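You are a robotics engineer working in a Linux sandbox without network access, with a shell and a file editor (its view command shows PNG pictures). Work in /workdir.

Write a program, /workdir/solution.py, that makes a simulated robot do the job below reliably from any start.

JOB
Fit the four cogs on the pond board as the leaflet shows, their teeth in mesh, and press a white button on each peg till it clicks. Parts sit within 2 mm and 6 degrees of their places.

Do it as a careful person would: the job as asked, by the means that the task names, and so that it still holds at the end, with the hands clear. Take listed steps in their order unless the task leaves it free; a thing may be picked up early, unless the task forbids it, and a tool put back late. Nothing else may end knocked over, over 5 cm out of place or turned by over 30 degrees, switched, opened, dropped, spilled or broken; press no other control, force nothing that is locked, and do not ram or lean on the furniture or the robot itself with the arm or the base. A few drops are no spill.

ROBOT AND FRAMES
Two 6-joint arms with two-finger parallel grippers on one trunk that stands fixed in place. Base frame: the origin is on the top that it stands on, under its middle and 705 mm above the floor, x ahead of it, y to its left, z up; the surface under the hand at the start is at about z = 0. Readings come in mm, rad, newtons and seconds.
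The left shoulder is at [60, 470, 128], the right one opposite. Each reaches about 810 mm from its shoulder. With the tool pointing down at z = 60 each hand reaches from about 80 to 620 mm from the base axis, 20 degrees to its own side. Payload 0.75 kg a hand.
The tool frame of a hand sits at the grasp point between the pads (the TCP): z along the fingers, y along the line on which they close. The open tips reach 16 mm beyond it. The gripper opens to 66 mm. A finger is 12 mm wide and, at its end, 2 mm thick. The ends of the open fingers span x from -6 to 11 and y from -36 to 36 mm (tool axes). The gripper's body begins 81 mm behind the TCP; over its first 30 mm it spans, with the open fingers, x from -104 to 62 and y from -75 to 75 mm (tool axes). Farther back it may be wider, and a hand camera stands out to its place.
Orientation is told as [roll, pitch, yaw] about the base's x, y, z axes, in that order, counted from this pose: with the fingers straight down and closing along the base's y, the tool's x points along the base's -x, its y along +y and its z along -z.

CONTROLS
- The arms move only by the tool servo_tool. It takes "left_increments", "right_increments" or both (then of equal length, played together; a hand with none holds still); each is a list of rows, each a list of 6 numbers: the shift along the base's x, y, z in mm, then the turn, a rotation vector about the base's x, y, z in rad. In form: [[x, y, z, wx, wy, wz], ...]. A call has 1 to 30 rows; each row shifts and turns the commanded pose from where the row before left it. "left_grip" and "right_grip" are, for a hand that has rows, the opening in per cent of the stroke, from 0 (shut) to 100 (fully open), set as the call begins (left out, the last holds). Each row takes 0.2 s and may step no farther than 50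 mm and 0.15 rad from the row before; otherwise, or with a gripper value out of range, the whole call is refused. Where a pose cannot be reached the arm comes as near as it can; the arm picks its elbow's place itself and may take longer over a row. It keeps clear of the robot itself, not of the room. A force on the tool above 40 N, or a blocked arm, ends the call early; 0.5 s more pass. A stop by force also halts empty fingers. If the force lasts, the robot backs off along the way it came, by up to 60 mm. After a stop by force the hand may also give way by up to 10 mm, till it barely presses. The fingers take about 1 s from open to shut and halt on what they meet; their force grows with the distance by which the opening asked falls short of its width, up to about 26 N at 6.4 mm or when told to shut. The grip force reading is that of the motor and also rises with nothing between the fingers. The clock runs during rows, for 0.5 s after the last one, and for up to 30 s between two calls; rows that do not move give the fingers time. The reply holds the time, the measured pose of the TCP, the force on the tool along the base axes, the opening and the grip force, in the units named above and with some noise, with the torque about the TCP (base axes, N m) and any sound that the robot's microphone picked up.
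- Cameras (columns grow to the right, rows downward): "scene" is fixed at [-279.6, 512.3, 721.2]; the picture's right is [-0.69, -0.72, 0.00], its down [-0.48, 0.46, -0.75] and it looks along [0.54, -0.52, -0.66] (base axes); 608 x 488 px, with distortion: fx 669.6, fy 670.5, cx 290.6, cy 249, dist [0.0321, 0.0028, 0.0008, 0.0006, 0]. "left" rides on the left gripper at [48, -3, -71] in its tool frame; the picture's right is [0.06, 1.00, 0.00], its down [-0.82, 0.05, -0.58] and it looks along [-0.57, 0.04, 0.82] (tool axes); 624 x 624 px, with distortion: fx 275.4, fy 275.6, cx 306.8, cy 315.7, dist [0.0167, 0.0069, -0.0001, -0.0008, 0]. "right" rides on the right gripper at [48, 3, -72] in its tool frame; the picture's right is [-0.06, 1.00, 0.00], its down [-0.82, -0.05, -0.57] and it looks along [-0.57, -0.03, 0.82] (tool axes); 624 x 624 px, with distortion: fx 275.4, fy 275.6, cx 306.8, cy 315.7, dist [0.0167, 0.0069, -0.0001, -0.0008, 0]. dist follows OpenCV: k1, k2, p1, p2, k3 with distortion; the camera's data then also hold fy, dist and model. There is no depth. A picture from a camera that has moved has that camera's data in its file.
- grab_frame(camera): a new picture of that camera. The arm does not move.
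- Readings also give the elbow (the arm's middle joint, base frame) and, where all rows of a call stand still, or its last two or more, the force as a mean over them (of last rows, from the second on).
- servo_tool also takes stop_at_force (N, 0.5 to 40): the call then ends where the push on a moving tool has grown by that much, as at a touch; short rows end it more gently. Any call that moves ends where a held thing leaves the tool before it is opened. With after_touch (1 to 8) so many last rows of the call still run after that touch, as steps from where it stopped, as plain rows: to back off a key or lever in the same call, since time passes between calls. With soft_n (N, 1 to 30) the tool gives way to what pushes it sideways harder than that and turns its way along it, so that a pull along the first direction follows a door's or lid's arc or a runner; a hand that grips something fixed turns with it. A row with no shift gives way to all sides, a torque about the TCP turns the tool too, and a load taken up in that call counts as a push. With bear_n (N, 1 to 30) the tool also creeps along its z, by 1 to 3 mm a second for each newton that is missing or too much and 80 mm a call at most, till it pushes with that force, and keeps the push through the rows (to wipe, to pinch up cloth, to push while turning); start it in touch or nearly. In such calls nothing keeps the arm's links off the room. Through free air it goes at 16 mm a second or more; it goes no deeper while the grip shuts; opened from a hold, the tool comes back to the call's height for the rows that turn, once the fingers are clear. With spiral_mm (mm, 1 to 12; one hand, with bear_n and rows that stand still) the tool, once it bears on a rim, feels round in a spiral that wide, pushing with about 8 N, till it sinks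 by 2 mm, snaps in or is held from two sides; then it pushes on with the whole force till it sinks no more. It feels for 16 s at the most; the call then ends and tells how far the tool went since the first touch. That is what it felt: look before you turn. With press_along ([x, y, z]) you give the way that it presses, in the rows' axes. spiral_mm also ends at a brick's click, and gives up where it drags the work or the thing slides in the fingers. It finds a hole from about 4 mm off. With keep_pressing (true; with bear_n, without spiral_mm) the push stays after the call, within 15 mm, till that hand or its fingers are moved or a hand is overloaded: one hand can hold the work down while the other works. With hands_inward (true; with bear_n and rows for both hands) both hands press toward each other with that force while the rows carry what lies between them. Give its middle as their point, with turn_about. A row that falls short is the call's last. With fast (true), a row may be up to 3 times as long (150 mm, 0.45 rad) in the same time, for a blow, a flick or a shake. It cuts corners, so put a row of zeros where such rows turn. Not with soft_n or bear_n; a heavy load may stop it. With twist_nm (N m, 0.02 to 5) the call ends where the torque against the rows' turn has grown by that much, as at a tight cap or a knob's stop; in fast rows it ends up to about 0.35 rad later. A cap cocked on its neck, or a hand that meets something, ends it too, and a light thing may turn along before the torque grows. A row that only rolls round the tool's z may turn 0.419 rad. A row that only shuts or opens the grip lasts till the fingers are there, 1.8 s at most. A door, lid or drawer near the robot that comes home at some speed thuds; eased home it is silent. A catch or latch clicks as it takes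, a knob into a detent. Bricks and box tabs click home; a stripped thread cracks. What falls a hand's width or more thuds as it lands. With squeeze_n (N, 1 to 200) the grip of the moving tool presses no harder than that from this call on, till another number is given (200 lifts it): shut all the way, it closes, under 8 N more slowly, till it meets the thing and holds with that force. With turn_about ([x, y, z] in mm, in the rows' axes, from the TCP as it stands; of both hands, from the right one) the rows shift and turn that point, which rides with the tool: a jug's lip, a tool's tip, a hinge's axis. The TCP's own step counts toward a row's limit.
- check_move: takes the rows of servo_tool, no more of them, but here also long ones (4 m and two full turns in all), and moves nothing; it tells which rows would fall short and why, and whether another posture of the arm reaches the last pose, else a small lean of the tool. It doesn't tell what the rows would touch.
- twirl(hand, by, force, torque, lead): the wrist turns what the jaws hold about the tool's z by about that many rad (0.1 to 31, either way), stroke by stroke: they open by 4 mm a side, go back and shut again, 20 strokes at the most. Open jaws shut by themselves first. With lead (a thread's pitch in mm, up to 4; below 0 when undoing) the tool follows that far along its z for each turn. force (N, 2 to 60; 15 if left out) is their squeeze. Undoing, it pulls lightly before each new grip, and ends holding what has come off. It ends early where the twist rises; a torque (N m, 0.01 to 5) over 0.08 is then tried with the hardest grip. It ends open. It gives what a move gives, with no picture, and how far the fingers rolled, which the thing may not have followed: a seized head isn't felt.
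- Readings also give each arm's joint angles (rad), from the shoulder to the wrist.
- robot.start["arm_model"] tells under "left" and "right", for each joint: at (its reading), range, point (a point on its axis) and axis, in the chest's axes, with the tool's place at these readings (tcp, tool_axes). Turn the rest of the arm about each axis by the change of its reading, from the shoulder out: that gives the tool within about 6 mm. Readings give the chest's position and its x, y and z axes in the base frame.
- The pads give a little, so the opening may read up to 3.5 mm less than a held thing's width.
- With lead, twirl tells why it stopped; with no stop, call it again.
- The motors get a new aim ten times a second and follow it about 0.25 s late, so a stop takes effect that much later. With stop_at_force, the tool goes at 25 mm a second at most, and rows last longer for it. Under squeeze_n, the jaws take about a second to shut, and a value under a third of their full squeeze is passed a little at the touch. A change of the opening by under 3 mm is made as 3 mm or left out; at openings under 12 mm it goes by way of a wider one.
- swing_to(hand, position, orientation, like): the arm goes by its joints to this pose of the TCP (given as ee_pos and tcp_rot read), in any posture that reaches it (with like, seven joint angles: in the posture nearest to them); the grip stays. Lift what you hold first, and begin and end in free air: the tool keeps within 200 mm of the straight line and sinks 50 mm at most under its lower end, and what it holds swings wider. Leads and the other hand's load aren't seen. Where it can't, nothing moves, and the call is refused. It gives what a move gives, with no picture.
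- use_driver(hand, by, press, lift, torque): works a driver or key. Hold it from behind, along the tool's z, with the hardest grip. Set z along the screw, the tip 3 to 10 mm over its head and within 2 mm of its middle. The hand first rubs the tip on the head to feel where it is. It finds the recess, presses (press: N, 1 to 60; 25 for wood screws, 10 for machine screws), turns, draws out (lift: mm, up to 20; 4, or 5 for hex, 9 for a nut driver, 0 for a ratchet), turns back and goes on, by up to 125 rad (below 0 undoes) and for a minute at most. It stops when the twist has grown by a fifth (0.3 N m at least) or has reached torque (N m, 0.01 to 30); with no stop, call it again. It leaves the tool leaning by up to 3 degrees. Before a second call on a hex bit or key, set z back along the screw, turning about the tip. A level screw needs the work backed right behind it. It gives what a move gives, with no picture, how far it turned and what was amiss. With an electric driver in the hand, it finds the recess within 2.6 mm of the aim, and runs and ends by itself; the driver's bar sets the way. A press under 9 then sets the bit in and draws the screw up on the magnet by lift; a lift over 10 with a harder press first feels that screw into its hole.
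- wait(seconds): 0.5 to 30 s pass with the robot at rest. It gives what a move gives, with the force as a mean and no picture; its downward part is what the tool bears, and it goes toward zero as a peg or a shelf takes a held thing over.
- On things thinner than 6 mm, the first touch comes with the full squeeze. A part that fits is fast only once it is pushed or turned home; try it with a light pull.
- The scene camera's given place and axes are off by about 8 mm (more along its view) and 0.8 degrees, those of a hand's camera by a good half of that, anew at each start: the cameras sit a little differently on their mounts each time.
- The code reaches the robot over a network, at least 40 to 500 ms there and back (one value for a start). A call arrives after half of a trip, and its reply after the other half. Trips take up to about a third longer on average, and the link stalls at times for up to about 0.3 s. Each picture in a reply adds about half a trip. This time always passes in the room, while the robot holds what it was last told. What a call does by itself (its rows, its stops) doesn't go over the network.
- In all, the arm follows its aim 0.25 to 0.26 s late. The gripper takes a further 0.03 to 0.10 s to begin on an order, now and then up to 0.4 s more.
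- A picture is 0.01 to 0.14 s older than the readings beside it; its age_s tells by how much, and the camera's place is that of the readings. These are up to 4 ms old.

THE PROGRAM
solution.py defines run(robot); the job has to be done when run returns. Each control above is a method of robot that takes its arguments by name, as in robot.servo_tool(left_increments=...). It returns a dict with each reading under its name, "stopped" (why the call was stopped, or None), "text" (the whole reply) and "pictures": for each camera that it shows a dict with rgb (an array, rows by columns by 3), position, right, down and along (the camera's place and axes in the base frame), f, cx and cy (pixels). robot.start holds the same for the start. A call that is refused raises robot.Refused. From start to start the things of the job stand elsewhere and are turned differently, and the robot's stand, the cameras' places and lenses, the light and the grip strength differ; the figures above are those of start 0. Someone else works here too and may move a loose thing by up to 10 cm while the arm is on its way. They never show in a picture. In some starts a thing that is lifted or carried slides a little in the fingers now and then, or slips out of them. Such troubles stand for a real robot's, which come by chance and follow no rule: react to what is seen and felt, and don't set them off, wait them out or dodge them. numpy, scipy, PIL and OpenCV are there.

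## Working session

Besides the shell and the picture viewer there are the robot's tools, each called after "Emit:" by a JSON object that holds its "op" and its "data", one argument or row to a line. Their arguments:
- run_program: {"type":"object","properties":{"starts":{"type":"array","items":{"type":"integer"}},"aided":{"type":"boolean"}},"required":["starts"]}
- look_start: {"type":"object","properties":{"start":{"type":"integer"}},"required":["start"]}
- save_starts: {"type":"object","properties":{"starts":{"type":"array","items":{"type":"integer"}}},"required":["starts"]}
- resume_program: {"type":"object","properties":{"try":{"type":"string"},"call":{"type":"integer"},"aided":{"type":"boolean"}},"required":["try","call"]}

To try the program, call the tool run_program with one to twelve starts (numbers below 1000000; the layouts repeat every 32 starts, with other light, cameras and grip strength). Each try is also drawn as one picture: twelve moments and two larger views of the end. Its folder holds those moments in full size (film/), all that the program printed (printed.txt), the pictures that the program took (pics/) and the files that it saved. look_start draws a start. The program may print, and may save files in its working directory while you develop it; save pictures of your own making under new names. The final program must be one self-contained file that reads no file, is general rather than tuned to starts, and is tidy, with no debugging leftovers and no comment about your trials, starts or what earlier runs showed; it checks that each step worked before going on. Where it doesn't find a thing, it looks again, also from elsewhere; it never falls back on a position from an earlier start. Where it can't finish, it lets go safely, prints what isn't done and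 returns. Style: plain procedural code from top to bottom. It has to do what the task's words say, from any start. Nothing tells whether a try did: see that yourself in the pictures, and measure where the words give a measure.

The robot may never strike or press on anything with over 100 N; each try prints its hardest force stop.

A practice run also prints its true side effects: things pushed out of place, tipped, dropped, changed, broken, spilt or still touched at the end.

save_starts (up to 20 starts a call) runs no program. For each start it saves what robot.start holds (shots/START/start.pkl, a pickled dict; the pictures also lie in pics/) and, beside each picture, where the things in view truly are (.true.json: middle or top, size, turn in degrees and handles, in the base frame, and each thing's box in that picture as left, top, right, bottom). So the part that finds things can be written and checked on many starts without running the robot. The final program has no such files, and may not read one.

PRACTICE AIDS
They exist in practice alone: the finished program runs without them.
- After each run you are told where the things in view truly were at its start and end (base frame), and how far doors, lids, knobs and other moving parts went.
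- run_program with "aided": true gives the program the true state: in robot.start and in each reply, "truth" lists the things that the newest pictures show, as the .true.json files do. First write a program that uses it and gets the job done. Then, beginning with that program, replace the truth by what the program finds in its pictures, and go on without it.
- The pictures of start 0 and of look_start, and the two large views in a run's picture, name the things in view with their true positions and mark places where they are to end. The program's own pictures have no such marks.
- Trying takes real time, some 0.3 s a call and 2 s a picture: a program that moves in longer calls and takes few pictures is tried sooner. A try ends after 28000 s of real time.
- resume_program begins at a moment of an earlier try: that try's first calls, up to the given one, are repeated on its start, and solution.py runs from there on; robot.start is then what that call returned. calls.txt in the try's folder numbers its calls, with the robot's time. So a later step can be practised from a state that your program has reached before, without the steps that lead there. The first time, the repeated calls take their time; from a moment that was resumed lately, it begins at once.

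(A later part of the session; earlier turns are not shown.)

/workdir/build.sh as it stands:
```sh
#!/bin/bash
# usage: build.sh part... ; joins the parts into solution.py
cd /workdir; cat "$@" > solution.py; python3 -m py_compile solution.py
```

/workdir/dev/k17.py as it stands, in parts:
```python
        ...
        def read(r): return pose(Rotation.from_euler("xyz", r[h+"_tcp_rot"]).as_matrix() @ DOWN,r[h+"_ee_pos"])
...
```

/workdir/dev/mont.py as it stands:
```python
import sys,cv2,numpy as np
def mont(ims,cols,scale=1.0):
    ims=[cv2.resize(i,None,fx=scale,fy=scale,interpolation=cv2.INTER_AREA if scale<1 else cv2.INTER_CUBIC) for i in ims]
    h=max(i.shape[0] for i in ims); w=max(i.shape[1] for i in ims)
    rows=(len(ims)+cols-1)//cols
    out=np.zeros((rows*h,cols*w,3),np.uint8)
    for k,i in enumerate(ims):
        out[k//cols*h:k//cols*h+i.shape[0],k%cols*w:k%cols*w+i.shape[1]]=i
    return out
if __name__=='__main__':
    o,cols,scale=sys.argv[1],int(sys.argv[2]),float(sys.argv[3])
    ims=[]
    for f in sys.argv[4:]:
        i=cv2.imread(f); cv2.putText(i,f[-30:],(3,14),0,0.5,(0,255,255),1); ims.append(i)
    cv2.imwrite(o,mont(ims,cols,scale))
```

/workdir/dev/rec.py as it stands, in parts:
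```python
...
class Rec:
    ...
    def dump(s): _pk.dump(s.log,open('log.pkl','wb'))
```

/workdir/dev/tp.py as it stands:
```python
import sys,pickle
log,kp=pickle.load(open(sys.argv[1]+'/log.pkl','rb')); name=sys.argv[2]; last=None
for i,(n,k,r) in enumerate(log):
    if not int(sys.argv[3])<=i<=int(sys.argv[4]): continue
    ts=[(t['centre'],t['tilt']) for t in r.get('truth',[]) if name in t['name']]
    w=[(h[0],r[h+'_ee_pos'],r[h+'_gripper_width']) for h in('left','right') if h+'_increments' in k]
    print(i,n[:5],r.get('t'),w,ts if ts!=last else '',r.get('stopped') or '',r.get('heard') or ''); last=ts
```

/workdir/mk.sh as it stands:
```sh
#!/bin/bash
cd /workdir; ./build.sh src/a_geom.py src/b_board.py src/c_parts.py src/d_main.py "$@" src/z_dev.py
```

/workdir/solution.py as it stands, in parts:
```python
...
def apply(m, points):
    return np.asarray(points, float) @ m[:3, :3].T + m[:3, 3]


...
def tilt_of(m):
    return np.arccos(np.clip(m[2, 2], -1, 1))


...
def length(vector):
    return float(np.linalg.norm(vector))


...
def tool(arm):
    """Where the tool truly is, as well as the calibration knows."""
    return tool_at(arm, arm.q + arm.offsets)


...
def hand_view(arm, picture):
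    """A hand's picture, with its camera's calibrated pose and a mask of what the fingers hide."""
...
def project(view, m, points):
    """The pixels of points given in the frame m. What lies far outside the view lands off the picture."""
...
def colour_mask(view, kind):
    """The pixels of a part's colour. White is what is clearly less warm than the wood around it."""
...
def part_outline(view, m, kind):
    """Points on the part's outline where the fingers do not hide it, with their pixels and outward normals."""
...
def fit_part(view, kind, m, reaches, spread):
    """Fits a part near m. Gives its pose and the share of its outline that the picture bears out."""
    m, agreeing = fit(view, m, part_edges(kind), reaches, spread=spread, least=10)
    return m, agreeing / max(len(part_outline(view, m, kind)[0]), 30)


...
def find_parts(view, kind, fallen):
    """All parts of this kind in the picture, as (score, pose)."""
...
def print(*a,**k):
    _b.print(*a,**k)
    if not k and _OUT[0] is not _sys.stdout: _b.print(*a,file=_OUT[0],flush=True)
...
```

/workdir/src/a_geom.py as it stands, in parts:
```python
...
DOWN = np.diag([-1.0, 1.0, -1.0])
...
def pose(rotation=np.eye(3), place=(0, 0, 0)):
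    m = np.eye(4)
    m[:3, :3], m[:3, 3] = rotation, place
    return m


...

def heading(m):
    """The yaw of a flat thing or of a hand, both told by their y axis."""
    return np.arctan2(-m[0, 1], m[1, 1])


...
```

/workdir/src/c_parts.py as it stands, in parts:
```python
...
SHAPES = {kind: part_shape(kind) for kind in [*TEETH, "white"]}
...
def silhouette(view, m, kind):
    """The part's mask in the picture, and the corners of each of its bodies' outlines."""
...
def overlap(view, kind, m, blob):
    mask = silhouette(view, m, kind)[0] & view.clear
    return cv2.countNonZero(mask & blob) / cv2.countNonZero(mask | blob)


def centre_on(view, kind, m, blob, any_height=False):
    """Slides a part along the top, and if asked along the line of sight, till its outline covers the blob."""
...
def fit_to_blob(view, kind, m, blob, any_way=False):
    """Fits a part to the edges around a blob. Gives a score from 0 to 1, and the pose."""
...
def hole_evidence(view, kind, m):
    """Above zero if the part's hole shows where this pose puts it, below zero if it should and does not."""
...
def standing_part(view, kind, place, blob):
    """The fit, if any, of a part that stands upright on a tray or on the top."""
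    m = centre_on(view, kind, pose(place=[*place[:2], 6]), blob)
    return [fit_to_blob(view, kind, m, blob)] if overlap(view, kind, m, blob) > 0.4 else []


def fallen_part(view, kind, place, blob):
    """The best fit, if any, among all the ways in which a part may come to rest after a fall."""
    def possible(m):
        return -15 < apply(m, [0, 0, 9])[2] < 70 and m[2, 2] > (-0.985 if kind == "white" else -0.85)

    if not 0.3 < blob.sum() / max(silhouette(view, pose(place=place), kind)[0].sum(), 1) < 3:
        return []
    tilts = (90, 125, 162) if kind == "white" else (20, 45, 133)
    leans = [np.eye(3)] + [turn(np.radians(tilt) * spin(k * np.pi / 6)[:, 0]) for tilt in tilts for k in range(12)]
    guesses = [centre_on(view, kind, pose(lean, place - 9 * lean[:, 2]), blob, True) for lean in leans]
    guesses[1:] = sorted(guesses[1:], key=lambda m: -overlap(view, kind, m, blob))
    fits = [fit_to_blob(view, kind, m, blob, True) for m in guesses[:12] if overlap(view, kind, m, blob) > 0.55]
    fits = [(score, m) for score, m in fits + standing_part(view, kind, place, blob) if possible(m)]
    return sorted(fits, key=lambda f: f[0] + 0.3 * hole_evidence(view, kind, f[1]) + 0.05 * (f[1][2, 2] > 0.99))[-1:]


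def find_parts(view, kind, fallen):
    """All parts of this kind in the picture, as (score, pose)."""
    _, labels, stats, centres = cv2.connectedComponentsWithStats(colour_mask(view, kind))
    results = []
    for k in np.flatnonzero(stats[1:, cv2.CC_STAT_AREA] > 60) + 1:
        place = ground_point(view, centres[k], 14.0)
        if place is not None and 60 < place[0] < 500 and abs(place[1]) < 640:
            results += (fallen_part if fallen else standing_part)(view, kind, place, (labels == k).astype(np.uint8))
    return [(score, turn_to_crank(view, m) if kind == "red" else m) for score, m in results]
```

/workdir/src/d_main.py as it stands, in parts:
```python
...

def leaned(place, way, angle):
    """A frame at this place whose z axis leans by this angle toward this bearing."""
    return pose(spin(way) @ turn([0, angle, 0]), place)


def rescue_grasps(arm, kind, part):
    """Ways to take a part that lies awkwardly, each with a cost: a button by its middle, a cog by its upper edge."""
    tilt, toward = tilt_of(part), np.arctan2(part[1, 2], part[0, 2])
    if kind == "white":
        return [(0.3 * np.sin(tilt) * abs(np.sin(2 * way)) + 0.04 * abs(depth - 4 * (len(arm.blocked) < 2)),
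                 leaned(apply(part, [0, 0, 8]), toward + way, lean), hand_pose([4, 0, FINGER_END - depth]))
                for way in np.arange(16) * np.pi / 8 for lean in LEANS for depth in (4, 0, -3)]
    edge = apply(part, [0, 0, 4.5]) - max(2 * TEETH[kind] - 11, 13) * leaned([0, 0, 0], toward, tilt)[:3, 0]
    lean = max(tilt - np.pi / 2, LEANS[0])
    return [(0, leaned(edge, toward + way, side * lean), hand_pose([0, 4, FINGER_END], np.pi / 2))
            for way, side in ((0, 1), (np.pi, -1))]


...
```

```bash
cd /workdir; for s in 214 217; do echo == $s; grep -E "STAND UP|STOPPED|DROP|part:|descent|=====|width|parts yellow|plan" runs/019_start$s/notes.txt | cut -c1-150 | awk '/DROP yellow/{f=1} f' | head -24; done; echo; grep -E "STAND UP|STOPPED|DROP|part:|descent|=====|width|parts green|plan|angle|SPOIL|held" runs/019_start215/notes.txt | awk '/DROP green/{f=1} f' | head -30| cut -c1-150; for s in 208 211 215 216; do grep -E "SPOIL|angle" runs/019_start$s/notes.txt | tr '\n' ' '; echo; done;  python3 dev/tp.py runs/019_start214 yellow\ cog 100 200 | grep "(\[" | cut -c1-150
```

```text
== 214
[92] DROP yellow 0.3 [([268.0, -149.0, 18.0], 180)]
The yellow part: the move was stopped.
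[98] parts yellow [(0.8, [270.3, -157.3, 20.5], 1)]
[98] ===== yellow right yellow 0 [ 270.28 -157.34   20.49]
[101] parts yellow [(0.75, [270.4, -156.9, 19.9], 1)]
[103] parts yellow [(0.75, [270.4, -156.5, 20.8], 0)]
[103] plan [ 10.   -12.    34.04]
[107] parts yellow [(0.7, [270.1, -156.4, 21.2], 1)]
[111] descent [0.63 0.74 0.68] [1.1, 1.5, 4.2]
[113] width 0.0 [ 0.26 -0.39  0.01]
The yellow part: the fingers did not close on it.
[121] parts yellow [(0.77, [270.3, -156.6, 19.4], 2)]
[121] ===== yellow right yellow 0 [ 270.25 -156.56   19.35]
[124] parts yellow [(0.84, [270.8, -156.6, 20.8], 0)]
[126] parts yellow [(0.81, [271.0, -156.5, 20.8], 1)]
[126] plan [ 90.   -12.    42.04]
[128] parts yellow [(0.79, [271.0, -156.4, 21.1], 0)]
[130] descent [ 0.34 -0.43 -0.17] [1.0, 1.6, 3.4]
[132] width 0.0 [ 0.08 -0.69 -0.78]
The yellow part: the fingers did not close on it.
[140] parts yellow [(0.81, [270.9, -156.4, 19.3], 1)]
[140] ===== yellow right yellow 0 [ 270.9 -156.4   19.3]
[144] parts yellow [(0.76, [270.1, -155.9, 21.0], 2)]
[146] parts yellow [(0.77, [270.1, -155.6, 21.4], 1)]
== 217
[117] DROP yellow 0.91 [([366.0, -2.0, 34.0], 128)]
The yellow part: the move was stopped.
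[124] parts yellow []
[129] parts yellow [(0.3, [402.1, -6.9, -0.4], 0)]
[134] parts yellow [(0.31, [324.5, -538.6, 38.8], 134)]
[139] parts yellow [(0.45, [384.1, 14.9, 35.6], 130)]
[144] parts yellow [(0.84, [373.3, -1.2, 38.5], 126)]
[144] ===== yellow left yellow 0 [373.33  -1.23  38.51]
[149] parts yellow [(0.54, [381.2, 17.2, 41.2], 128)]
[152] parts yellow [(0.57, [380.9, 17.0, 41.4], 128)]
The yellow part: it lies awkwardly, out of reach.
[157] parts yellow [(0.54, [381.1, 17.3, 41.1], 129)]
[160] parts yellow [(0.33, [401.9, -6.2, -0.0], 0)]
[165] parts yellow [(0.31, [324.8, -539.6, 37.9], 133)]
[170] parts yellow [(0.46, [396.9, 1.8, 18.9], 134)]
[175] parts yellow [(0.87, [375.4, 1.0, 35.8], 134)]
[175] ===== yellow left yellow 0 [375.39   0.97  35.8 ]
[180] parts yellow [(0.29, [383.8, 19.6, 21.9], 134)]
The yellow part: the part is not where it was seen.
[184] parts yellow [(0.57, [382.2, 16.6, 38.9], 129)]
[187] parts yellow []
[192] parts yellow [(0.31, [325.0, -538.1, 39.0], 133)]
[197] parts yellow [(0.4, [383.7, 15.4, 36.3], 128)]
[202] parts yellow [(0.84, [375.4, 0.5, 35.5], 134)]

[250] DROP green 0.95 [([355.0, 22.0, 43.0], 36)]
The green part: the move was stopped.
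[256] parts green [(0.78, [335.9, 8.3, 34.2], 35)]
[256] ===== green right green 0 [335.93   8.29  34.19]
[261] parts green [(0.8, [365.3, 6.8, 34.2], 35)]
[264] parts green [(0.69, [365.2, 7.3, 34.2], 35)]
The green part: it is out of reach.
[269] parts green [(0.76, [364.8, 7.1, 34.1], 35)]
[269] ===== green left green 0 [364.79   7.05  34.13]
[274] parts green [(0.71, [336.9, 7.1, 35.3], 35)]
[277] parts green [(0.68, [337.4, 7.8, 34.4], 36)]
[277] plan [ 70.     0.   -25.93]
[281] parts green [(0.81, [338.9, 8.1, 35.2], 36)]
[284] descent [1.95 0.81 0.83] [-3.8, 4.5, 3.0]
[288] width 21.1 [-0.4  -0.41  0.26]
[290] held 0.86 [ 4.66 -0.15 26.77] [ 2.36 -0.15 -0.63  0.87  6.   -0.41]
The green part: the board is not in sight.
[305] parts green [(0.78, [336.9, 5.2, 40.0], 53)]
[305] ===== green right green 0 [336.91   5.19  40.02]
[310] parts green [(0.68, [365.0, 6.5, 39.2], 53)]
[313] parts green [(0.62, [364.7, 6.6, 40.1], 53)]
[313] STAND UP 53.42 to 50.0 -22.44 [ 0.23  0.55 -0.8 ] [-0.43  0.48 -0.77] [ 382.45 -197.07   54.43]
[319] descent [-0.85 -1.74 -1.64] [-6.4, -9.9, 2.5]
[321] width 9.3 [-0.06 -0.83 -0.65]
[333] parts green [(0.78, [370.0, -186.1, 5.4], 1)]
[335] parts green [(0.76, [370.1, -185.8, 5.7], 1)]
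[335] plan [-70.     0.    28.19]
[339] parts green [(0.7, [370.5, -185.3, 6.0], 0)]
[341] descent [-1.61  0.51  1.64] [1.5, 1.8, 3.5]
[344] width 20.8 [0.69 0.1  0.17]
[607] SPOIL blue [629] angle red 3.38 [632] angle yellow -9.74 [646] angle yellow 1.5 [650] angle blue 1.47 [653] angle green -4.71 [666] angle green -0.71 
[497] SPOIL blue [519] angle red 1.79 [522] angle yellow -7.0 [535] angle yellow -0.39 [539] angle blue 3.99 [552] angle blue -0.17 [556] angle green -1.83 
[707] SPOIL red [723] angle red 5.56 [736] angle red -0.39 [740] angle yellow -2.14 [743] angle blue 0.4 [746] angle green 4.18 [761] angle green -0.67 
[540] SPOIL blue [561] angle red 2.12 [564] angle yellow -7.63 [577] angle yellow -0.77 [581] angle blue 3.15 [584] angle green -6.78 [601] angle green 0.2 
100 servo 165.1 [('r', [273.1, -144.0, 108.9], 66.0)] [([268.0, -149.0, 18.0], 180)]  
```

```bash
cd /workdir; cat dev/mkdrop.py dev/k35.py; ls -la /tmp/*.pkl; du -sh runs; df -h /workdir | tail -1
```

```text
import sys,pickle,re,glob,os; sys.path[:0]=['.','dev']
from k18 import *
from mont import mont
out=[]; ims=[]
for run in sorted(glob.glob('runs/016*')):
    V=views(run); txt=open(run+'/notes.txt').read(); ks=sorted(V)
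    for i,kind,c,tilt in re.findall(r'\[(\d+)\] DROP (\w+) \S+ from \[[^\]]*\] to \[([^\]]*)\] tilt (\d+)',txt):
        j=ks.index(int(i)); c=np.array(eval(c))
        for n in ks[j:j+3]:
            arm,r=V[n]; out.append((run[-3:],n,kind,c,int(tilt),arm,r['pictures'][arm.name],r['truth']))
        if int(tilt)>3 or c[2]>22:
            v=hand_view(arm,r['pictures'][arm.name]); q=project(v,np.eye(4),c).astype(int); h=60 if kind=='white' else 120
            im=np.pad(np.clip(v.rgb,0,255),((h,h),(h,h),(0,0)))[q[1]:q[1]+2*h,q[0]:q[0]+2*h,::-1]
            im=cv2.resize((255*(im/255.)**.7).astype(np.uint8),(220,220)); cv2.putText(im,f'{run[-3:]} {n} {tilt}',(3,14),0,.5,(0,255,255)); ims.append(im)
pickle.dump(out,open('/tmp/drop.pkl','wb')); cv2.imwrite('view/a.png',mont(ims,7)); print(len(out))
import sys,pickle,time; sys.path[:0]=['.','dev']
import solution as S
from solution import *
from multiprocessing import Pool
S.note=lambda *a:None
D=pickle.load(open('/tmp/drop.pkl','rb'))
def one(k):
    run,n,kind,c,tilt,arm,pic,T=D[k]; v=hand_view(arm,pic); t0=time.time()
    R=find_parts(v,kind,True); ts=[t for t in T if t['name']==('peg button' if kind=='white' else kind+' cog')]
    false=[(round(s,2),m[:3,3].round().tolist()) for s,m in R if s>.35 and all(length(m[:2,3]-t['centre'][:2])>30 for t in ts)]
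    R=[(s,m) for s,m in R if length(m[:2,3]-c[:2])<30]
    msg=f'FALSE {false}' if false else ''
    if not R: msg+=' none'
    else:
        s,m=max(R,key=lambda r:r[0]); t=np.degrees(np.arccos(m[2,2])); dz=apply(m,[0,0,9 if kind=='white' else 14 if kind=='red' else 12])[2]-c[2]
        if abs(t-tilt)>12 or abs(dz)>(3 if k%3==2 else 12) or s<.45: msg+=f' got {t:.0f} dz {dz:.1f} s {s:.2f}'
    return (f'{run} {n} {k%3} {kind} {tilt} z{c[2]} '+msg if msg else None),time.time()-t0
if __name__=='__main__':
    with Pool(2) as P: R=P.map(one,range(len(D)))
    print('\n'.join(r[0] for r in R if r[0])); print(np.mean([r[1] for r in R]),max(r[1] for r in R))
-rw-r--r-- 1 agent agent  168697474 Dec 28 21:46 /tmp/drop.pkl
-rw-r--r-- 1 agent agent     272205 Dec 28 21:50 /tmp/dropres.pkl
-rw-r--r-- 1 agent agent 1230245846 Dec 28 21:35 /tmp/held.pkl
12G	runs
/dev/vda        252G   15G   67G  19% /
```

```bash
cd /workdir; cat > dev/mkdrop2.py <<'E'
import sys,pickle,re,glob; sys.path[:0]=['.','dev']
import numpy as np
from types import SimpleNamespace as N
out=[]
for run in sorted(glob.glob('runs/01[789]*')):
    log,kp=pickle.load(open(run+'/log.pkl','rb')); V={k[0]:k[3] for k in kp if k[1]=='view'}
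    cur=None; cnt={}
    for l in open(run+'/notes.txt'):
        if '=====' in l: cur=l.split()[2]
        m=re.match(r'\[(\d+)\] parts (\w+)',l)
        if m and m[2]==cur and int(m[1]) in V:
            i=int(m[1]); arm=N(**V[i]); r=log[i][2]; pic=r['pictures'][arm.name]; T=r['truth']
            import solution as S
            tl=S.tool(arm)[:3,3]
            ts=[t for t in T if t['name']==('peg button' if cur=='white' else cur+' cog') and np.hypot(*(np.array(t['centre'][:2])-tl[:2]))<40 and t['centre'][2]<52]
            if ts and tl[2]<115:
                t=ts[0]; key=(cur,tuple(t['centre'])); cnt[key]=cnt.get(key,0)+1
                if cnt[key]<=(5 if t['tilt']>10 else 3 if t['centre'][2] not in(15,18,20) else 2): out.append((run[5:],i,cur,np.array(t['centre']),t['tilt'],arm,pic,T))
pickle.dump(out,open('/tmp/drop2.pkl','wb')); print(len(out))
E
python3 dev/mkdrop2.py; cat > dev/k38.py <<'E'
import sys,pickle,time; sys.path[:0]=['.','dev']
import solution as S
from solution import *
from multiprocessing import Pool
S.note=lambda *a:None
D=pickle.load(open('/tmp/drop2.pkl','rb'))+[d for k,d in enumerate(pickle.load(open('/tmp/drop.pkl','rb'))) if k%3]
def one(k):
    run,n,kind,c,tilt,arm,pic,T=D[k]; v=hand_view(arm,pic); t0=time.time()
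    R=find_parts(v,kind,True)
    R=[(s,m) for s,m in R if length(m[:2,3]-c[:2])<32]
    msg=''
    if not R: msg+=' none'
    else:
        s,m=min(R,key=lambda r:length(r[1][:2,3]-c[:2])); t=np.degrees(tilt_of(m)); dz=apply(m,[0,0,9 if kind=='white' else 14 if kind=='red' else 12])[2]-c[2]
        if abs(t-tilt)>(20 if kind=='white' else 12) or abs(dz)>6 or s<.45: msg+=f' got {t:.0f} dz {dz:.1f} s {s:.2f}'
    return (f'{k} {run} {n} {kind} {tilt} z{c[2]} h{tool(arm)[2,3]:.0f}'+msg if msg else None),time.time()-t0
if __name__=='__main__':
    with Pool(2) as P: R=P.map(one,range(len(D)))
    print('\n'.join(r[0] for r in R if r[0])); print(len(R),np.mean([r[1] for r in R]),max(r[1] for r in R))
E
time python3 dev/k38.py
```

```text
492
50 017_start207 303 white 162 z9.0 h107 got 158 dz -8.1 s 0.82
52 017_start207 327 white 180 z9.0 h107 got 166 dz -6.8 s 0.77
53 017_start207 329 white 180 z9.0 h83 got 162 dz -8.9 s 0.77
55 017_start207 348 white 180 z9.0 h83 got 162 dz -6.8 s 0.73
56 017_start207 367 white 180 z9.0 h107 got 169 dz -6.8 s 0.83
57 017_start207 369 white 180 z9.0 h83 got 163 dz -9.0 s 0.82
60 017_start207 474 white 162 z9.0 h107 got 163 dz -8.1 s 0.81
61 017_start207 479 white 162 z9.0 h109 got 162 dz -7.8 s 0.81
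68 017_start207 572 white 180 z9.0 h106 got 165 dz -7.3 s 0.80
69 017_start207 575 white 180 z9.0 h53 got 155 dz -9.7 s 0.81
70 017_start207 588 white 180 z9.0 h107 got 163 dz -7.9 s 0.80
71 017_start207 632 white 180 z9.0 h108 got 170 dz -10.2 s 0.84
72 017_start207 634 white 180 z9.0 h83 got 162 dz -8.4 s 0.82
73 017_start207 649 white 180 z9.0 h109 got 164 dz -7.8 s 0.81
74 017_start207 651 white 180 z9.0 h83 got 164 dz -6.7 s 0.84
75 017_start207 663 white 180 z9.0 h108 got 164 dz -8.9 s 0.80
127 017_start209 413 white 180 z15.0 h108 got 163 dz -6.6 s 0.75
128 017_start209 415 white 180 z15.0 h82 got 1 dz 2.3 s 0.85
129 017_start209 419 white 180 z15.0 h59 got 3 dz 2.9 s 0.87
130 017_start209 488 white 162 z15.0 h107 got 168 dz -7.9 s 0.80
131 017_start209 490 white 162 z15.0 h84 got 169 dz -6.6 s 0.82
245 018_start211 511 white 0 z38.0 h77 got 21 dz -0.9 s 0.58
254 018_start211 697 white 0 z38.0 h93 got 22 dz 27.9 s 0.39
267 018_start211 817 white 0 z38.0 h108 got 4 dz 14.6 s 0.63
278 018_start212 143 yellow 0 z30.0 h77 got 15 dz -0.1 s 0.23
298 018_start212 556 white 0 z27.0 h86 got 151 dz 0.4 s 0.52
329 018_start213 525 white 162 z9.0 h108 got 163 dz -7.2 s 0.80
331 018_start213 545 white 162 z9.0 h109 got 162 dz -7.0 s 0.83
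338 018_start213 674 white 90 z15.0 h82 got 69 dz 0.0 s 0.73
399 019_start214 101 yellow 180 z18.0 h108 got 1 dz 13.9 s 0.75
400 019_start214 103 yellow 180 z18.0 h84 got 1 dz 14.8 s 0.75
401 019_start214 107 yellow 180 z18.0 h80 got 1 dz 15.2 s 0.70
402 019_start214 124 yellow 180 z18.0 h109 got 1 dz 14.8 s 0.84
403 019_start214 126 yellow 180 z18.0 h81 got 2 dz 14.8 s 0.81
404 019_start214 227 yellow 180 z18.0 h109 got 3 dz 14.4 s 0.72
405 019_start214 229 yellow 180 z18.0 h85 got 1 dz 15.6 s 0.76
406 019_start214 233 yellow 180 z18.0 h81 got 2 dz 15.3 s 0.76
407 019_start214 247 yellow 180 z18.0 h108 got 1 dz 14.4 s 0.74
408 019_start214 249 yellow 180 z18.0 h82 got 2 dz 14.9 s 0.66
489 019_start217 180 yellow 128 z34.0 h104 got 134 dz -20.5 s 0.29
497 200 121 blue 133 z34.0 h90 got 131 dz -15.1 s 0.33
504 200 220 white 0 z27.0 h108 got 62 dz 9.3 s 0.40
505 200 222 white 0 z27.0 h82 got 71 dz 9.3 s 0.29
523 201 231 white 0 z27.0 h82 got 79 dz -8.3 s 0.40
546 203 137 white 90 z9.0 h100 got 10 dz -1.0 s 0.75
547 203 140 white 90 z9.0 h70 got 13 dz 2.0 s 0.80
588 0.9572550102966983 2.7888569831848145
real	4m45.001s
user	9m18.201s
sys	0m2.597s
```

```bash
cd /workdir; python3 - <<'E'
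p='src/c_parts.py'; s=open(p).read()
a=s.index('def fallen_part'); b=s.index('def find_parts')
s=s[:a]+'''def above_top(view, kind, m):
    """The pose, slid toward the camera as far as it reaches below the top."""
    sight = view.camera[:3, 3] - m[:3, 3]
    return pose(m[:3, :3], m[:3, 3] - sight / sight[2] * min(apply(m, np.vstack(SHAPES[kind]))[:, 2].min(), 0))


def fallen_part(view, kind, place, blob):
    """The best fit, if any, among all the ways in which a part may come to rest after a fall."""
    if not 0.3 < blob.sum() / max(silhouette(view, pose(place=place), kind)[0].sum(), 1) < 3:
        return []
    tilts = (90, 125, 162) if kind == "white" else (20, 45, 133)
    leans = [np.eye(3), DOWN] + [leaned(place, k * np.pi / 6, np.radians(t))[:3, :3] for t in tilts for k in range(12)]
    guesses = [centre_on(view, kind, pose(lean, place - 9 * lean[:, 2]), blob, True) for lean in leans]
    guesses[2:] = sorted(guesses[2:], key=lambda m: -overlap(view, kind, m, blob))
    fits = [fit_to_blob(view, kind, m, blob, True) for m in guesses[:13] if overlap(view, kind, m, blob) > 0.55]
    fits = [f for f in fits + standing_part(view, kind, place, blob) if -15 < apply(f[1], [0, 0, 9])[2] < 70]
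    fits.sort(key=lambda f: f[0] + 0.3 * hole_evidence(view, kind, f[1]) + 0.05 * (f[1][2, 2] > 0.99))
    return [(score, above_top(view, kind, m)) for score, m in fits[-1:]]


'''+s[b:]
open(p,'w').write(s)
p='src/d_main.py'; s=open(p).read()
a=s.index('def leaned'); b=s.index('def rescue_grasps')
fn=s[a:b]; s=s[:a]+s[b:]
open(p,'w').write(s)
p='src/a_geom.py'; s=open(p).read()
s=s.replace('def heading(m)',fn+'def heading(m)')
open(p,'w').write(s)
E
./mk.sh src/x_drop.py; time python3 dev/k38.py
```

```text
69 017_start207 575 white 180 z9.0 h53 got 156 dz 0.1 s 0.81
245 018_start211 511 white 0 z38.0 h77 got 179 dz -5.2 s 0.79
254 018_start211 697 white 0 z38.0 h93 got 22 dz 27.9 s 0.39
267 018_start211 817 white 0 z38.0 h108 got 4 dz 14.6 s 0.63
278 018_start212 143 yellow 0 z30.0 h77 got 18 dz -0.8 s 0.24
298 018_start212 556 white 0 z27.0 h86 got 86 dz 7.5 s 0.43
338 018_start213 674 white 90 z15.0 h82 got 64 dz 0.5 s 0.70
399 019_start214 101 yellow 180 z18.0 h108 got 1 dz 14.0 s 0.77
402 019_start214 124 yellow 180 z18.0 h109 got 1 dz 14.8 s 0.84
403 019_start214 126 yellow 180 z18.0 h81 got 2 dz 14.8 s 0.82
404 019_start214 227 yellow 180 z18.0 h109 got 1 dz 14.5 s 0.73
405 019_start214 229 yellow 180 z18.0 h85 got 1 dz 15.6 s 0.76
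407 019_start214 247 yellow 180 z18.0 h108 got 1 dz 14.3 s 0.76
408 019_start214 249 yellow 180 z18.0 h82 got 1 dz 14.9 s 0.73
489 019_start217 180 yellow 128 z34.0 h104 got 134 dz -18.6 s 0.30
497 200 121 blue 133 z34.0 h90 got 131 dz -12.1 s 0.31
504 200 220 white 0 z27.0 h108 got 176 dz -5.0 s 0.61
505 200 222 white 0 z27.0 h82 got 65 dz 9.4 s 0.30
523 201 231 white 0 z27.0 h82 got 78 dz -8.7 s 0.40
547 203 140 white 90 z9.0 h70 got 13 dz 2.0 s 0.80
588 1.0705015014628976 3.112264394760132
real	5m17.696s
user	10m24.023s
sys	0m1.706s
```

```bash
cd /workdir; cat > dev/k39.py <<'E'
import sys,pickle,time; sys.path[:0]=['.','dev']
import solution as S
from solution import *
from mont import mont
S.note=lambda *a:None
D=pickle.load(open('/tmp/drop2.pkl','rb'))+[d for k,d in enumerate(pickle.load(open('/tmp/drop.pkl','rb'))) if k%3]
ims=[]
for k in map(int,sys.argv[1:]):
    run,n,kind,c,tilt,arm,pic,T=D[k]; v=hand_view(arm,pic)
    R=[(s,m) for s,m in find_parts(v,kind,True) if length(m[:2,3]-c[:2])<32]
    q=project(v,np.eye(4),c if not R else apply(R[0][1],[0,0,9])).astype(int); h=45 if kind=='white' else 75; z=300/(2*h)
    cut=lambda a:cv2.resize(np.pad(a,((h,h),(h,h),(0,0)))[q[1]:q[1]+2*h,q[0]:q[0]+2*h],(300,300),interpolation=cv2.INTER_CUBIC)
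    im=(255*(np.clip(cut(v.rgb)[...,::-1],0,255)/255.)**.7).astype(np.uint8).copy()
    mk=cut(np.repeat(colour_mask(v,kind)[...,None]*255,3,2))[...,0]>127
    cv2.drawContours(im,cv2.findContours(mk.astype(np.uint8),cv2.RETR_LIST,cv2.CHAIN_APPROX_NONE)[0],-1,(255,0,255),1)
    for s,m in R:
        for p in part_outline(v,m,kind)[1]: cv2.circle(im,tuple(((p-q+h+.5)*z).astype(int)),1,(0,0,255),-1)
        print(k,round(s,2),round(np.degrees(tilt_of(m))),round(hole_evidence(v,kind,m),2))
        if kind!='white':
            f=m@pose(DOWN,[0,0,9]); f,sh=fit_part(v,kind,f,(3,2,2),(20,20,20,.3,.3,1)); print('   flipped',round(sh,2),round(hole_evidence(v,kind,f),2),round(np.degrees(tilt_of(f))))
    cv2.putText(im,f'{k} {tilt}',(3,14),0,.5,(0,255,255)); ims.append(im)
cv2.imwrite('view/a.png',mont(ims,5))
E
python3 dev/k39.py 399 400 402 403 278 298 504 505 523 245 547 338 254 267 489
```

```text
399 0.77 1 0.6
   flipped 0.74 0.6 180
400 0.78 180 0.6
   flipped 0.74 0.05 1
402 0.84 1 0.6
   flipped 0.82 0.6 179
403 0.82 2 0.6
   flipped 0.81 0.6 179
278 0.24 18 0.6
   flipped 0.22 0.19 162
298 0.43 86 -0.13
504 0.61 176 -0.4
505 0.3 65 0.0
523 0.4 78 0.0
245 0.94 0 0.0
245 0.79 179 -0.4
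245 0.84 1 0.0
547 0.8 13 0.0
338 0.7 64 0.0
254 0.11 87 0.0
254 0.39 22 0.0
267 0.63 4 0.0
489 0.3 134 0.17
   flipped 0.12 -0.0 44
```

View /workdir/view/a.png

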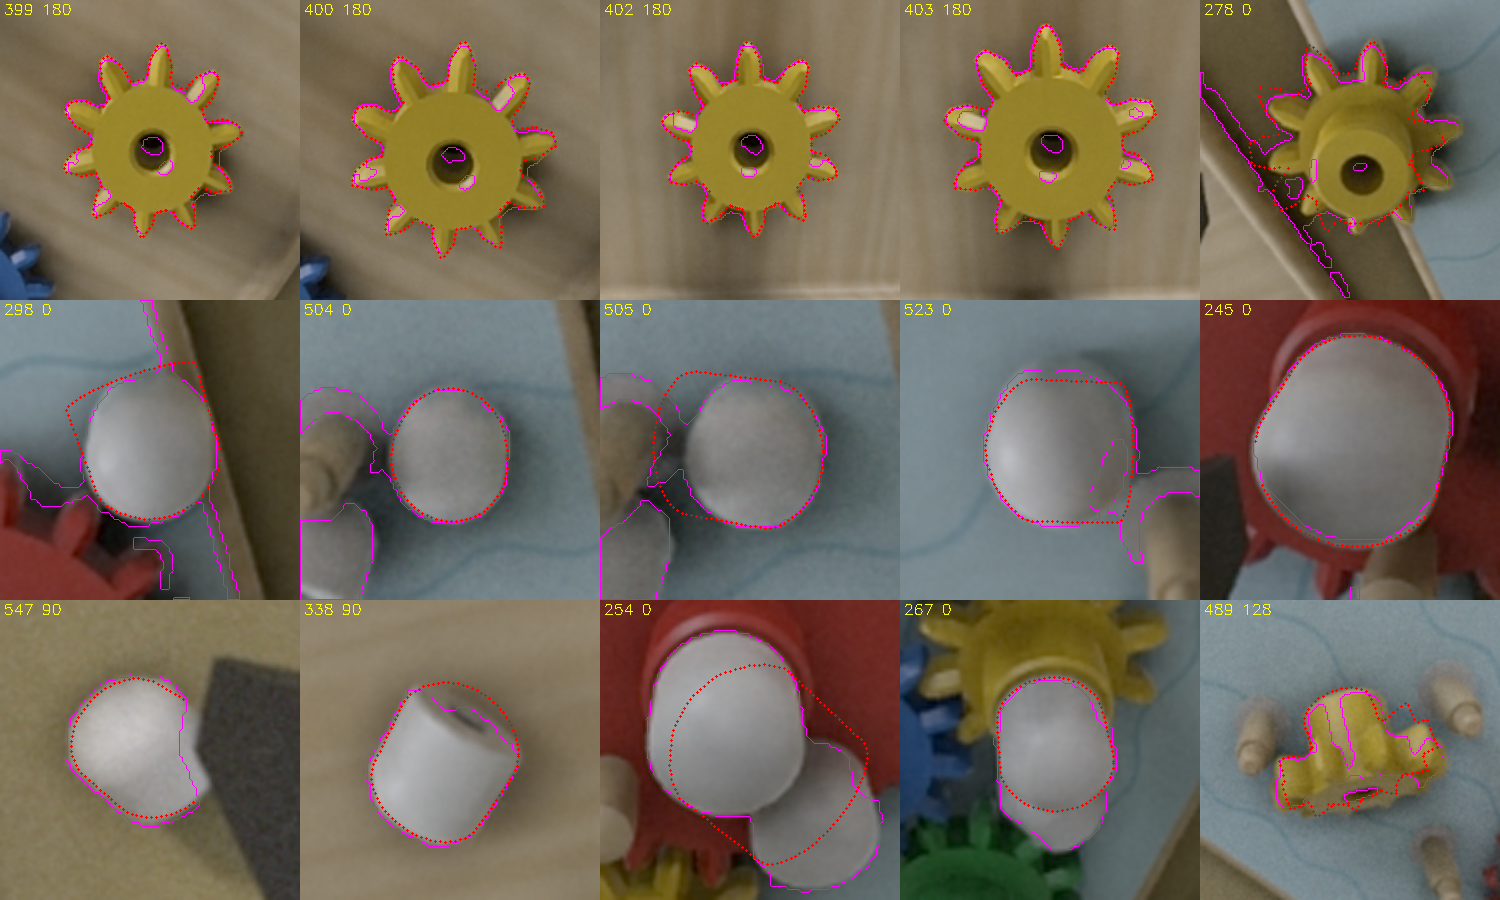

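```bash
cd /workdir && wc -l src/*.py && cat mk.sh && cat src/a_geom.py
```

```text
   263 src/a_geom.py
   254 src/b_board.py
   199 src/c_parts.py
   718 src/d_main.py
   153 src/old_c_parts_015.py
   476 src/old_d_main_014.py
   633 src/old_d_main_017.py
    34 src/x_drop.py
    47 src/x_exp1.py
    21 src/x_exp2.py
    27 src/x_exp3.py
    57 src/x_exp4.py
    99 src/x_exp5.py
    52 src/x_exp6.py
    45 src/x_exp7.py
    38 src/z_dev.py
  3116 total
#!/bin/bash
cd /workdir; ./build.sh src/a_geom.py src/b_board.py src/c_parts.py src/d_main.py "$@" src/z_dev.py
from types import SimpleNamespace

import cv2
import numpy as np
from scipy.ndimage import gaussian_filter1d
from scipy.spatial.transform import Rotation

# Lengths are in mm, angles in rad. A pose is a 4 x 4 matrix.

# The toy. The board's frame lies in the middle of the pond, x toward the pink fish's end.
BOARD_TOP = 18.0
POND = np.array([101.0, 68.27])
FISH = np.array([[-80.3, 51.54], [-28.13, -57.3], [68.56, -50.56]])
PEGS = {"red": np.array([-54.27, -8.21]), "yellow": np.array([-5.9, 22.0]),
        "blue": np.array([26.86, -14.41]), "green": np.array([60.93, 26.16])}
PEG_TOP, PEG_SHOULDER, WASHER = 34.0, 25.5, 1.0
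BUTTON_SEAT, BUTTON_TOP = 27.0, 45.7  # of a button that sits loose on its peg
TEETH = {"red": 18, "yellow": 10, "blue": 14, "green": 12}
CRANK = 26.0
GRIP_WIDTHS = {**dict.fromkeys(TEETH, 20.6), "white": 17.0}  # as read with the part in the fingers
WOOD_TINT, POND_TINT = (0.12, -0.3), (-0.17, 0.06)

# The robot.
JOINTS = [0, 1, 3, 4, 5, 6]
WRIST, REACH = 200.0, 594.0  # from the tool's point to the wrist, and from there to the shoulder at most
STIFFNESS = np.array([43, 265, 227, 10, 37, 10]) * 1000.0  # of the joints, in N mm for each rad
STROKE = 66.0
FINGER_END = 15.6
FINGER_SHAPE = np.array([[10.1, 0, 15.6], [-0.4, 0, 15.6], [21, 31, -45], [-21, 2, -45]])
GRIPPER_BODY = np.array([[x, y, -81] for x in (-104, -20, 62) for y in (-75, 0, 75)])
DOWN = np.diag([-1.0, 1.0, -1.0])


# ---------------------------------------------------------------- poses

def pose(rotation=np.eye(3), place=(0, 0, 0)):
    m = np.eye(4)
    m[:3, :3], m[:3, 3] = rotation, place
    return m


def turn(vector):
    return Rotation.from_rotvec(vector).as_matrix()


def spin(angle):
    return turn([0, 0, angle])


def twist(six):
    return pose(turn(six[3:]), six[:3])


def inverse(m):
    return pose(m[:3, :3].T, -m[:3, :3].T @ m[:3, 3])


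def apply(m, points):
    return np.asarray(points, float) @ m[:3, :3].T + m[:3, 3]


def between(a, b):
    """The shift and the turn, in base axes, that take pose a to pose b."""
    return np.r_[b[:3, 3] - a[:3, 3], Rotation.from_matrix(b[:3, :3] @ a[:3, :3].T).as_rotvec()]


def moved(m, six):
    return pose(turn(six[3:]) @ m[:3, :3], m[:3, 3] + six[:3])


def raised(m, height):
    return pose(m[:3, :3], m[:3, 3] + [0, 0, height])


def hand_pose(place, yaw=0.0, pitch=0.0):
    return pose(spin(yaw) @ turn([0, pitch, 0]) @ DOWN, place)


def leaned(place, way, angle):
    """A frame at this place whose z axis leans by this angle toward this bearing."""
    return pose(spin(way) @ turn([0, angle, 0]), place)


def heading(m):
    """The yaw of a flat thing or of a hand, both told by their y axis."""
    return np.arctan2(-m[0, 1], m[1, 1])


def tilt_of(m):
    return np.arccos(np.clip(m[2, 2], -1, 1))


def wrap(angle, period=2 * np.pi):
    return (angle + period / 2) % period - period / 2


def length(vector):
    return float(np.linalg.norm(vector))


def least_squares(residuals, x, rounds=4):
    for _ in range(rounds):
        r = residuals(x)
        slope = np.stack([(residuals(x + 1e-5 * e) - r) / 1e-5 for e in np.eye(len(x))], 1)
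        x = x - np.linalg.lstsq(slope, r, rcond=None)[0]
    return x


# ---------------------------------------------------------------- the arm's kinematics

def kinematics(arm, q):
    """The tool's pose and the Jacobian at the joint angles q."""
    m, axes, points = np.eye(4), [], []
    for axis, point, r in zip(arm.axes, arm.points, turn(arm.axes * (q - arm.q_model)[:, None])):
        axes.append(m[:3, :3] @ axis)
        points.append(apply(m, point))
        m = m @ pose(r, point - r @ point)
    m = m @ arm.tool_model
    return m, np.r_[np.cross(axes, m[:3, 3] - np.array(points)).T, np.array(axes).T]


def tool_at(arm, q):
    return kinematics(arm, q)[0]


def joints_for(arm, goal, q):
    for _ in range(25):
        m, jacobian = kinematics(arm, q)
        change = np.linalg.lstsq(jacobian, between(m, goal), rcond=None)[0]
        q = np.clip(q + change * min(1, 0.25 / (np.abs(change).max() + 1e-9)), *arm.limits)
        if np.abs(change).max() < 1e-5:
            break
    return q


def tool(arm):
    """Where the tool truly is, as well as the calibration knows."""
    return tool_at(arm, arm.q + arm.offsets)


def camera_pose(picture):
    axes = np.c_[picture["right"], picture["down"], picture["along"]]
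    return pose(Rotation.from_matrix(axes).as_matrix(), picture["position"])


def make_arm(robot, name):
    start = robot.start
    model = start["arm_model"][name]
    chest = pose(Rotation.from_matrix(np.array(start["chest axes"]).T).as_matrix(), start["chest position"])
    axes = np.array(model["axis"])[JOINTS] @ chest[:3, :3].T
    arm = SimpleNamespace(
        robot=robot, name=name, axes=axes / np.linalg.norm(axes, axis=1)[:, None],
        points=apply(chest, np.array(model["point"])[JOINTS]), q_model=np.array(model["at"])[JOINTS],
        tool_model=chest @ pose(Rotation.from_matrix(np.array(model["tool_axes"]).T).as_matrix(), model["tcp"]),
        limits=np.array(model["range"])[JOINTS].T, q=np.array(start[name + "_joint angles"])[JOINTS],
        lead=np.zeros(6), going=np.zeros(6), offsets=np.zeros(6), width=start[name + "_gripper_width"],
        reply=start, board=None, taken_at=None, clear_spot=None, blocked=[], clicked=False)
    arm.limits[0, 2] = 0.3  # keeps the elbow short of straight
    arm.mount_told = inverse(arm.tool_model) @ camera_pose(start["pictures"][name])
    arm.mount, arm.gains = arm.mount_told, first_gains(start["pictures"][name])
    return arm


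# ---------------------------------------------------------------- moving

def play(arm, q):
    """How far each joint's aim has to lead it before it moves. The load of the outstretched arm adds to it."""
    radius = length(tool_at(arm, q)[:2, 3] - arm.points[1, :2])
    return np.array([2.0, 7 + 0.025 * radius, 4.5 + 0.007 * radius, 2.5, 2.5, 2.5]) / 1000


def listen(arm, reply):
    arm.clicked |= "snap" in str(reply.get("heard"))


def send(arm, rows, grip=None, **options):
    options[arm.name + "_increments"] = [[float(v) for v in row] for row in rows]
    if grip is not None:
        options[arm.name + "_grip"] = float(np.clip(100 * grip / STROKE, 0, 100))
    arm.reply = reply = arm.robot.servo_tool(**options)
    read = pose(Rotation.from_euler("xyz", reply[arm.name + "_tcp_rot"]).as_matrix() @ DOWN,
                reply[arm.name + "_ee_pos"])
    arm.q = joints_for(arm, read, np.array(reply[arm.name + "_joint angles"])[JOINTS])
    arm.width = reply[arm.name + "_gripper_width"]
    listen(arm, reply)
    return reply


def move(arm, goal, pace=25.0, grip=None, touching=False, **options):
    """One straight move. Each joint's aim leads it by its play, so that friction holds none back.

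    What a free move falls short by is put down to sag, and the next one makes up for it. What a touching
    move falls short by is not, so that the push does not build up."""
    start = tool(arm)
    way = between(start, goal)
    count = int(np.ceil(max(length(way[:3]) / pace, length(way[3:]) / 0.1, 1)))
    shares = np.r_[np.arange(1, count) / count, 1 - 0.25 / count, 1] if count > 2 else np.arange(1, count + 1) / count
    q = first = arm.q
    lead, path = arm.lead, q + arm.offsets
    aim, rows = tool_at(arm, q + lead), []
    for share in shares:
        path = joints_for(arm, moved(start, way * share), path)
        change = path - arm.offsets - q
        going = np.abs(change) > 0.0004
        q, lead = np.where(going, q + change, q), np.where(going, np.sign(change) * play(arm, q), lead)
        step = between(aim, tool_at(arm, q + lead))
        parts = int(np.ceil(max(length(step[:3]) / 48, length(step[3:]) / 0.14, 1)))
        rows += [step / parts] * parts
        aim = tool_at(arm, q + lead)
    rows.append(np.zeros(6))
    for k in range(0, len(rows), 30):
        reply = send(arm, rows[k:k + 30], grip, **options)
        if reply["stopped"]:
            break
    arm.lead, arm.going = q + lead - arm.q, np.sign(lead)
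    if reply["stopped"]:
        arm.lead = np.zeros(6)
    elif not touching:
        arm.lead = np.where((arm.q - first) * np.sign(lead) > 0.003, lead,
                            np.clip(arm.lead, -play(arm, q), play(arm, q)))
    return reply


def settle(arm, goal, within=0.7, height_within=1.2, tries=5, **options):
    """Moves, and corrects till the readings agree with the goal."""
    for _ in range(tries):
        reply = move(arm, goal, **options)
        miss = between(tool(arm), goal)
        if reply["stopped"] or (length(miss[:2]) < within and abs(miss[2]) < height_within
                                and length(miss[3:]) < 0.01 * within):
            break
    return reply


def creep(arm, point, way, push=0.0):
    """Shifts a point of the tool a little, and adds to its downward push, in N.

    The shift is made by the waist, the shoulder and the wrist's pitch alone, so that fewer joints stick and slip.
    The push is shared out among the joints so that it does not drive the point sideways."""
    m, jacobian = kinematics(arm, arm.q + arm.offsets)
    slopes = jacobian[:3] + np.cross(jacobian[3:].T, m[:3, :3] @ point).T
    change = np.zeros(6)
    change[[0, 1, 4]] = np.linalg.solve(slopes[:, [0, 1, 4]], way)
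    change[np.abs(change) * np.linalg.norm(slopes, axis=0) < 0.15] = 0
    change[1] *= way[2] != 0
    going = np.where(change == 0, arm.going, np.sign(change))
    change += 0.8 * (going - arm.going) * play(arm, arm.q) - push * slopes[2] / STIFFNESS
    aim = arm.q + arm.lead
    reply = send(arm, [between(tool_at(arm, aim), tool_at(arm, aim + change)), np.zeros(6)])
    arm.lead, arm.going = aim + change - arm.q, going
    if reply["stopped"]:
        arm.lead = np.zeros(6)
    return reply


def relax(arm):
    """Brings the joints' aims back to where the joints are, which takes any push off."""
    send(arm, [between(tool_at(arm, arm.q + arm.lead), tool_at(arm, arm.q)) / 3] * 3)
    arm.lead, arm.going = np.zeros(6), np.zeros(6)


def set_grip(arm, opening, rows=3, **options):
    return send(arm, [np.zeros(6)] * rows, opening, **options)
```

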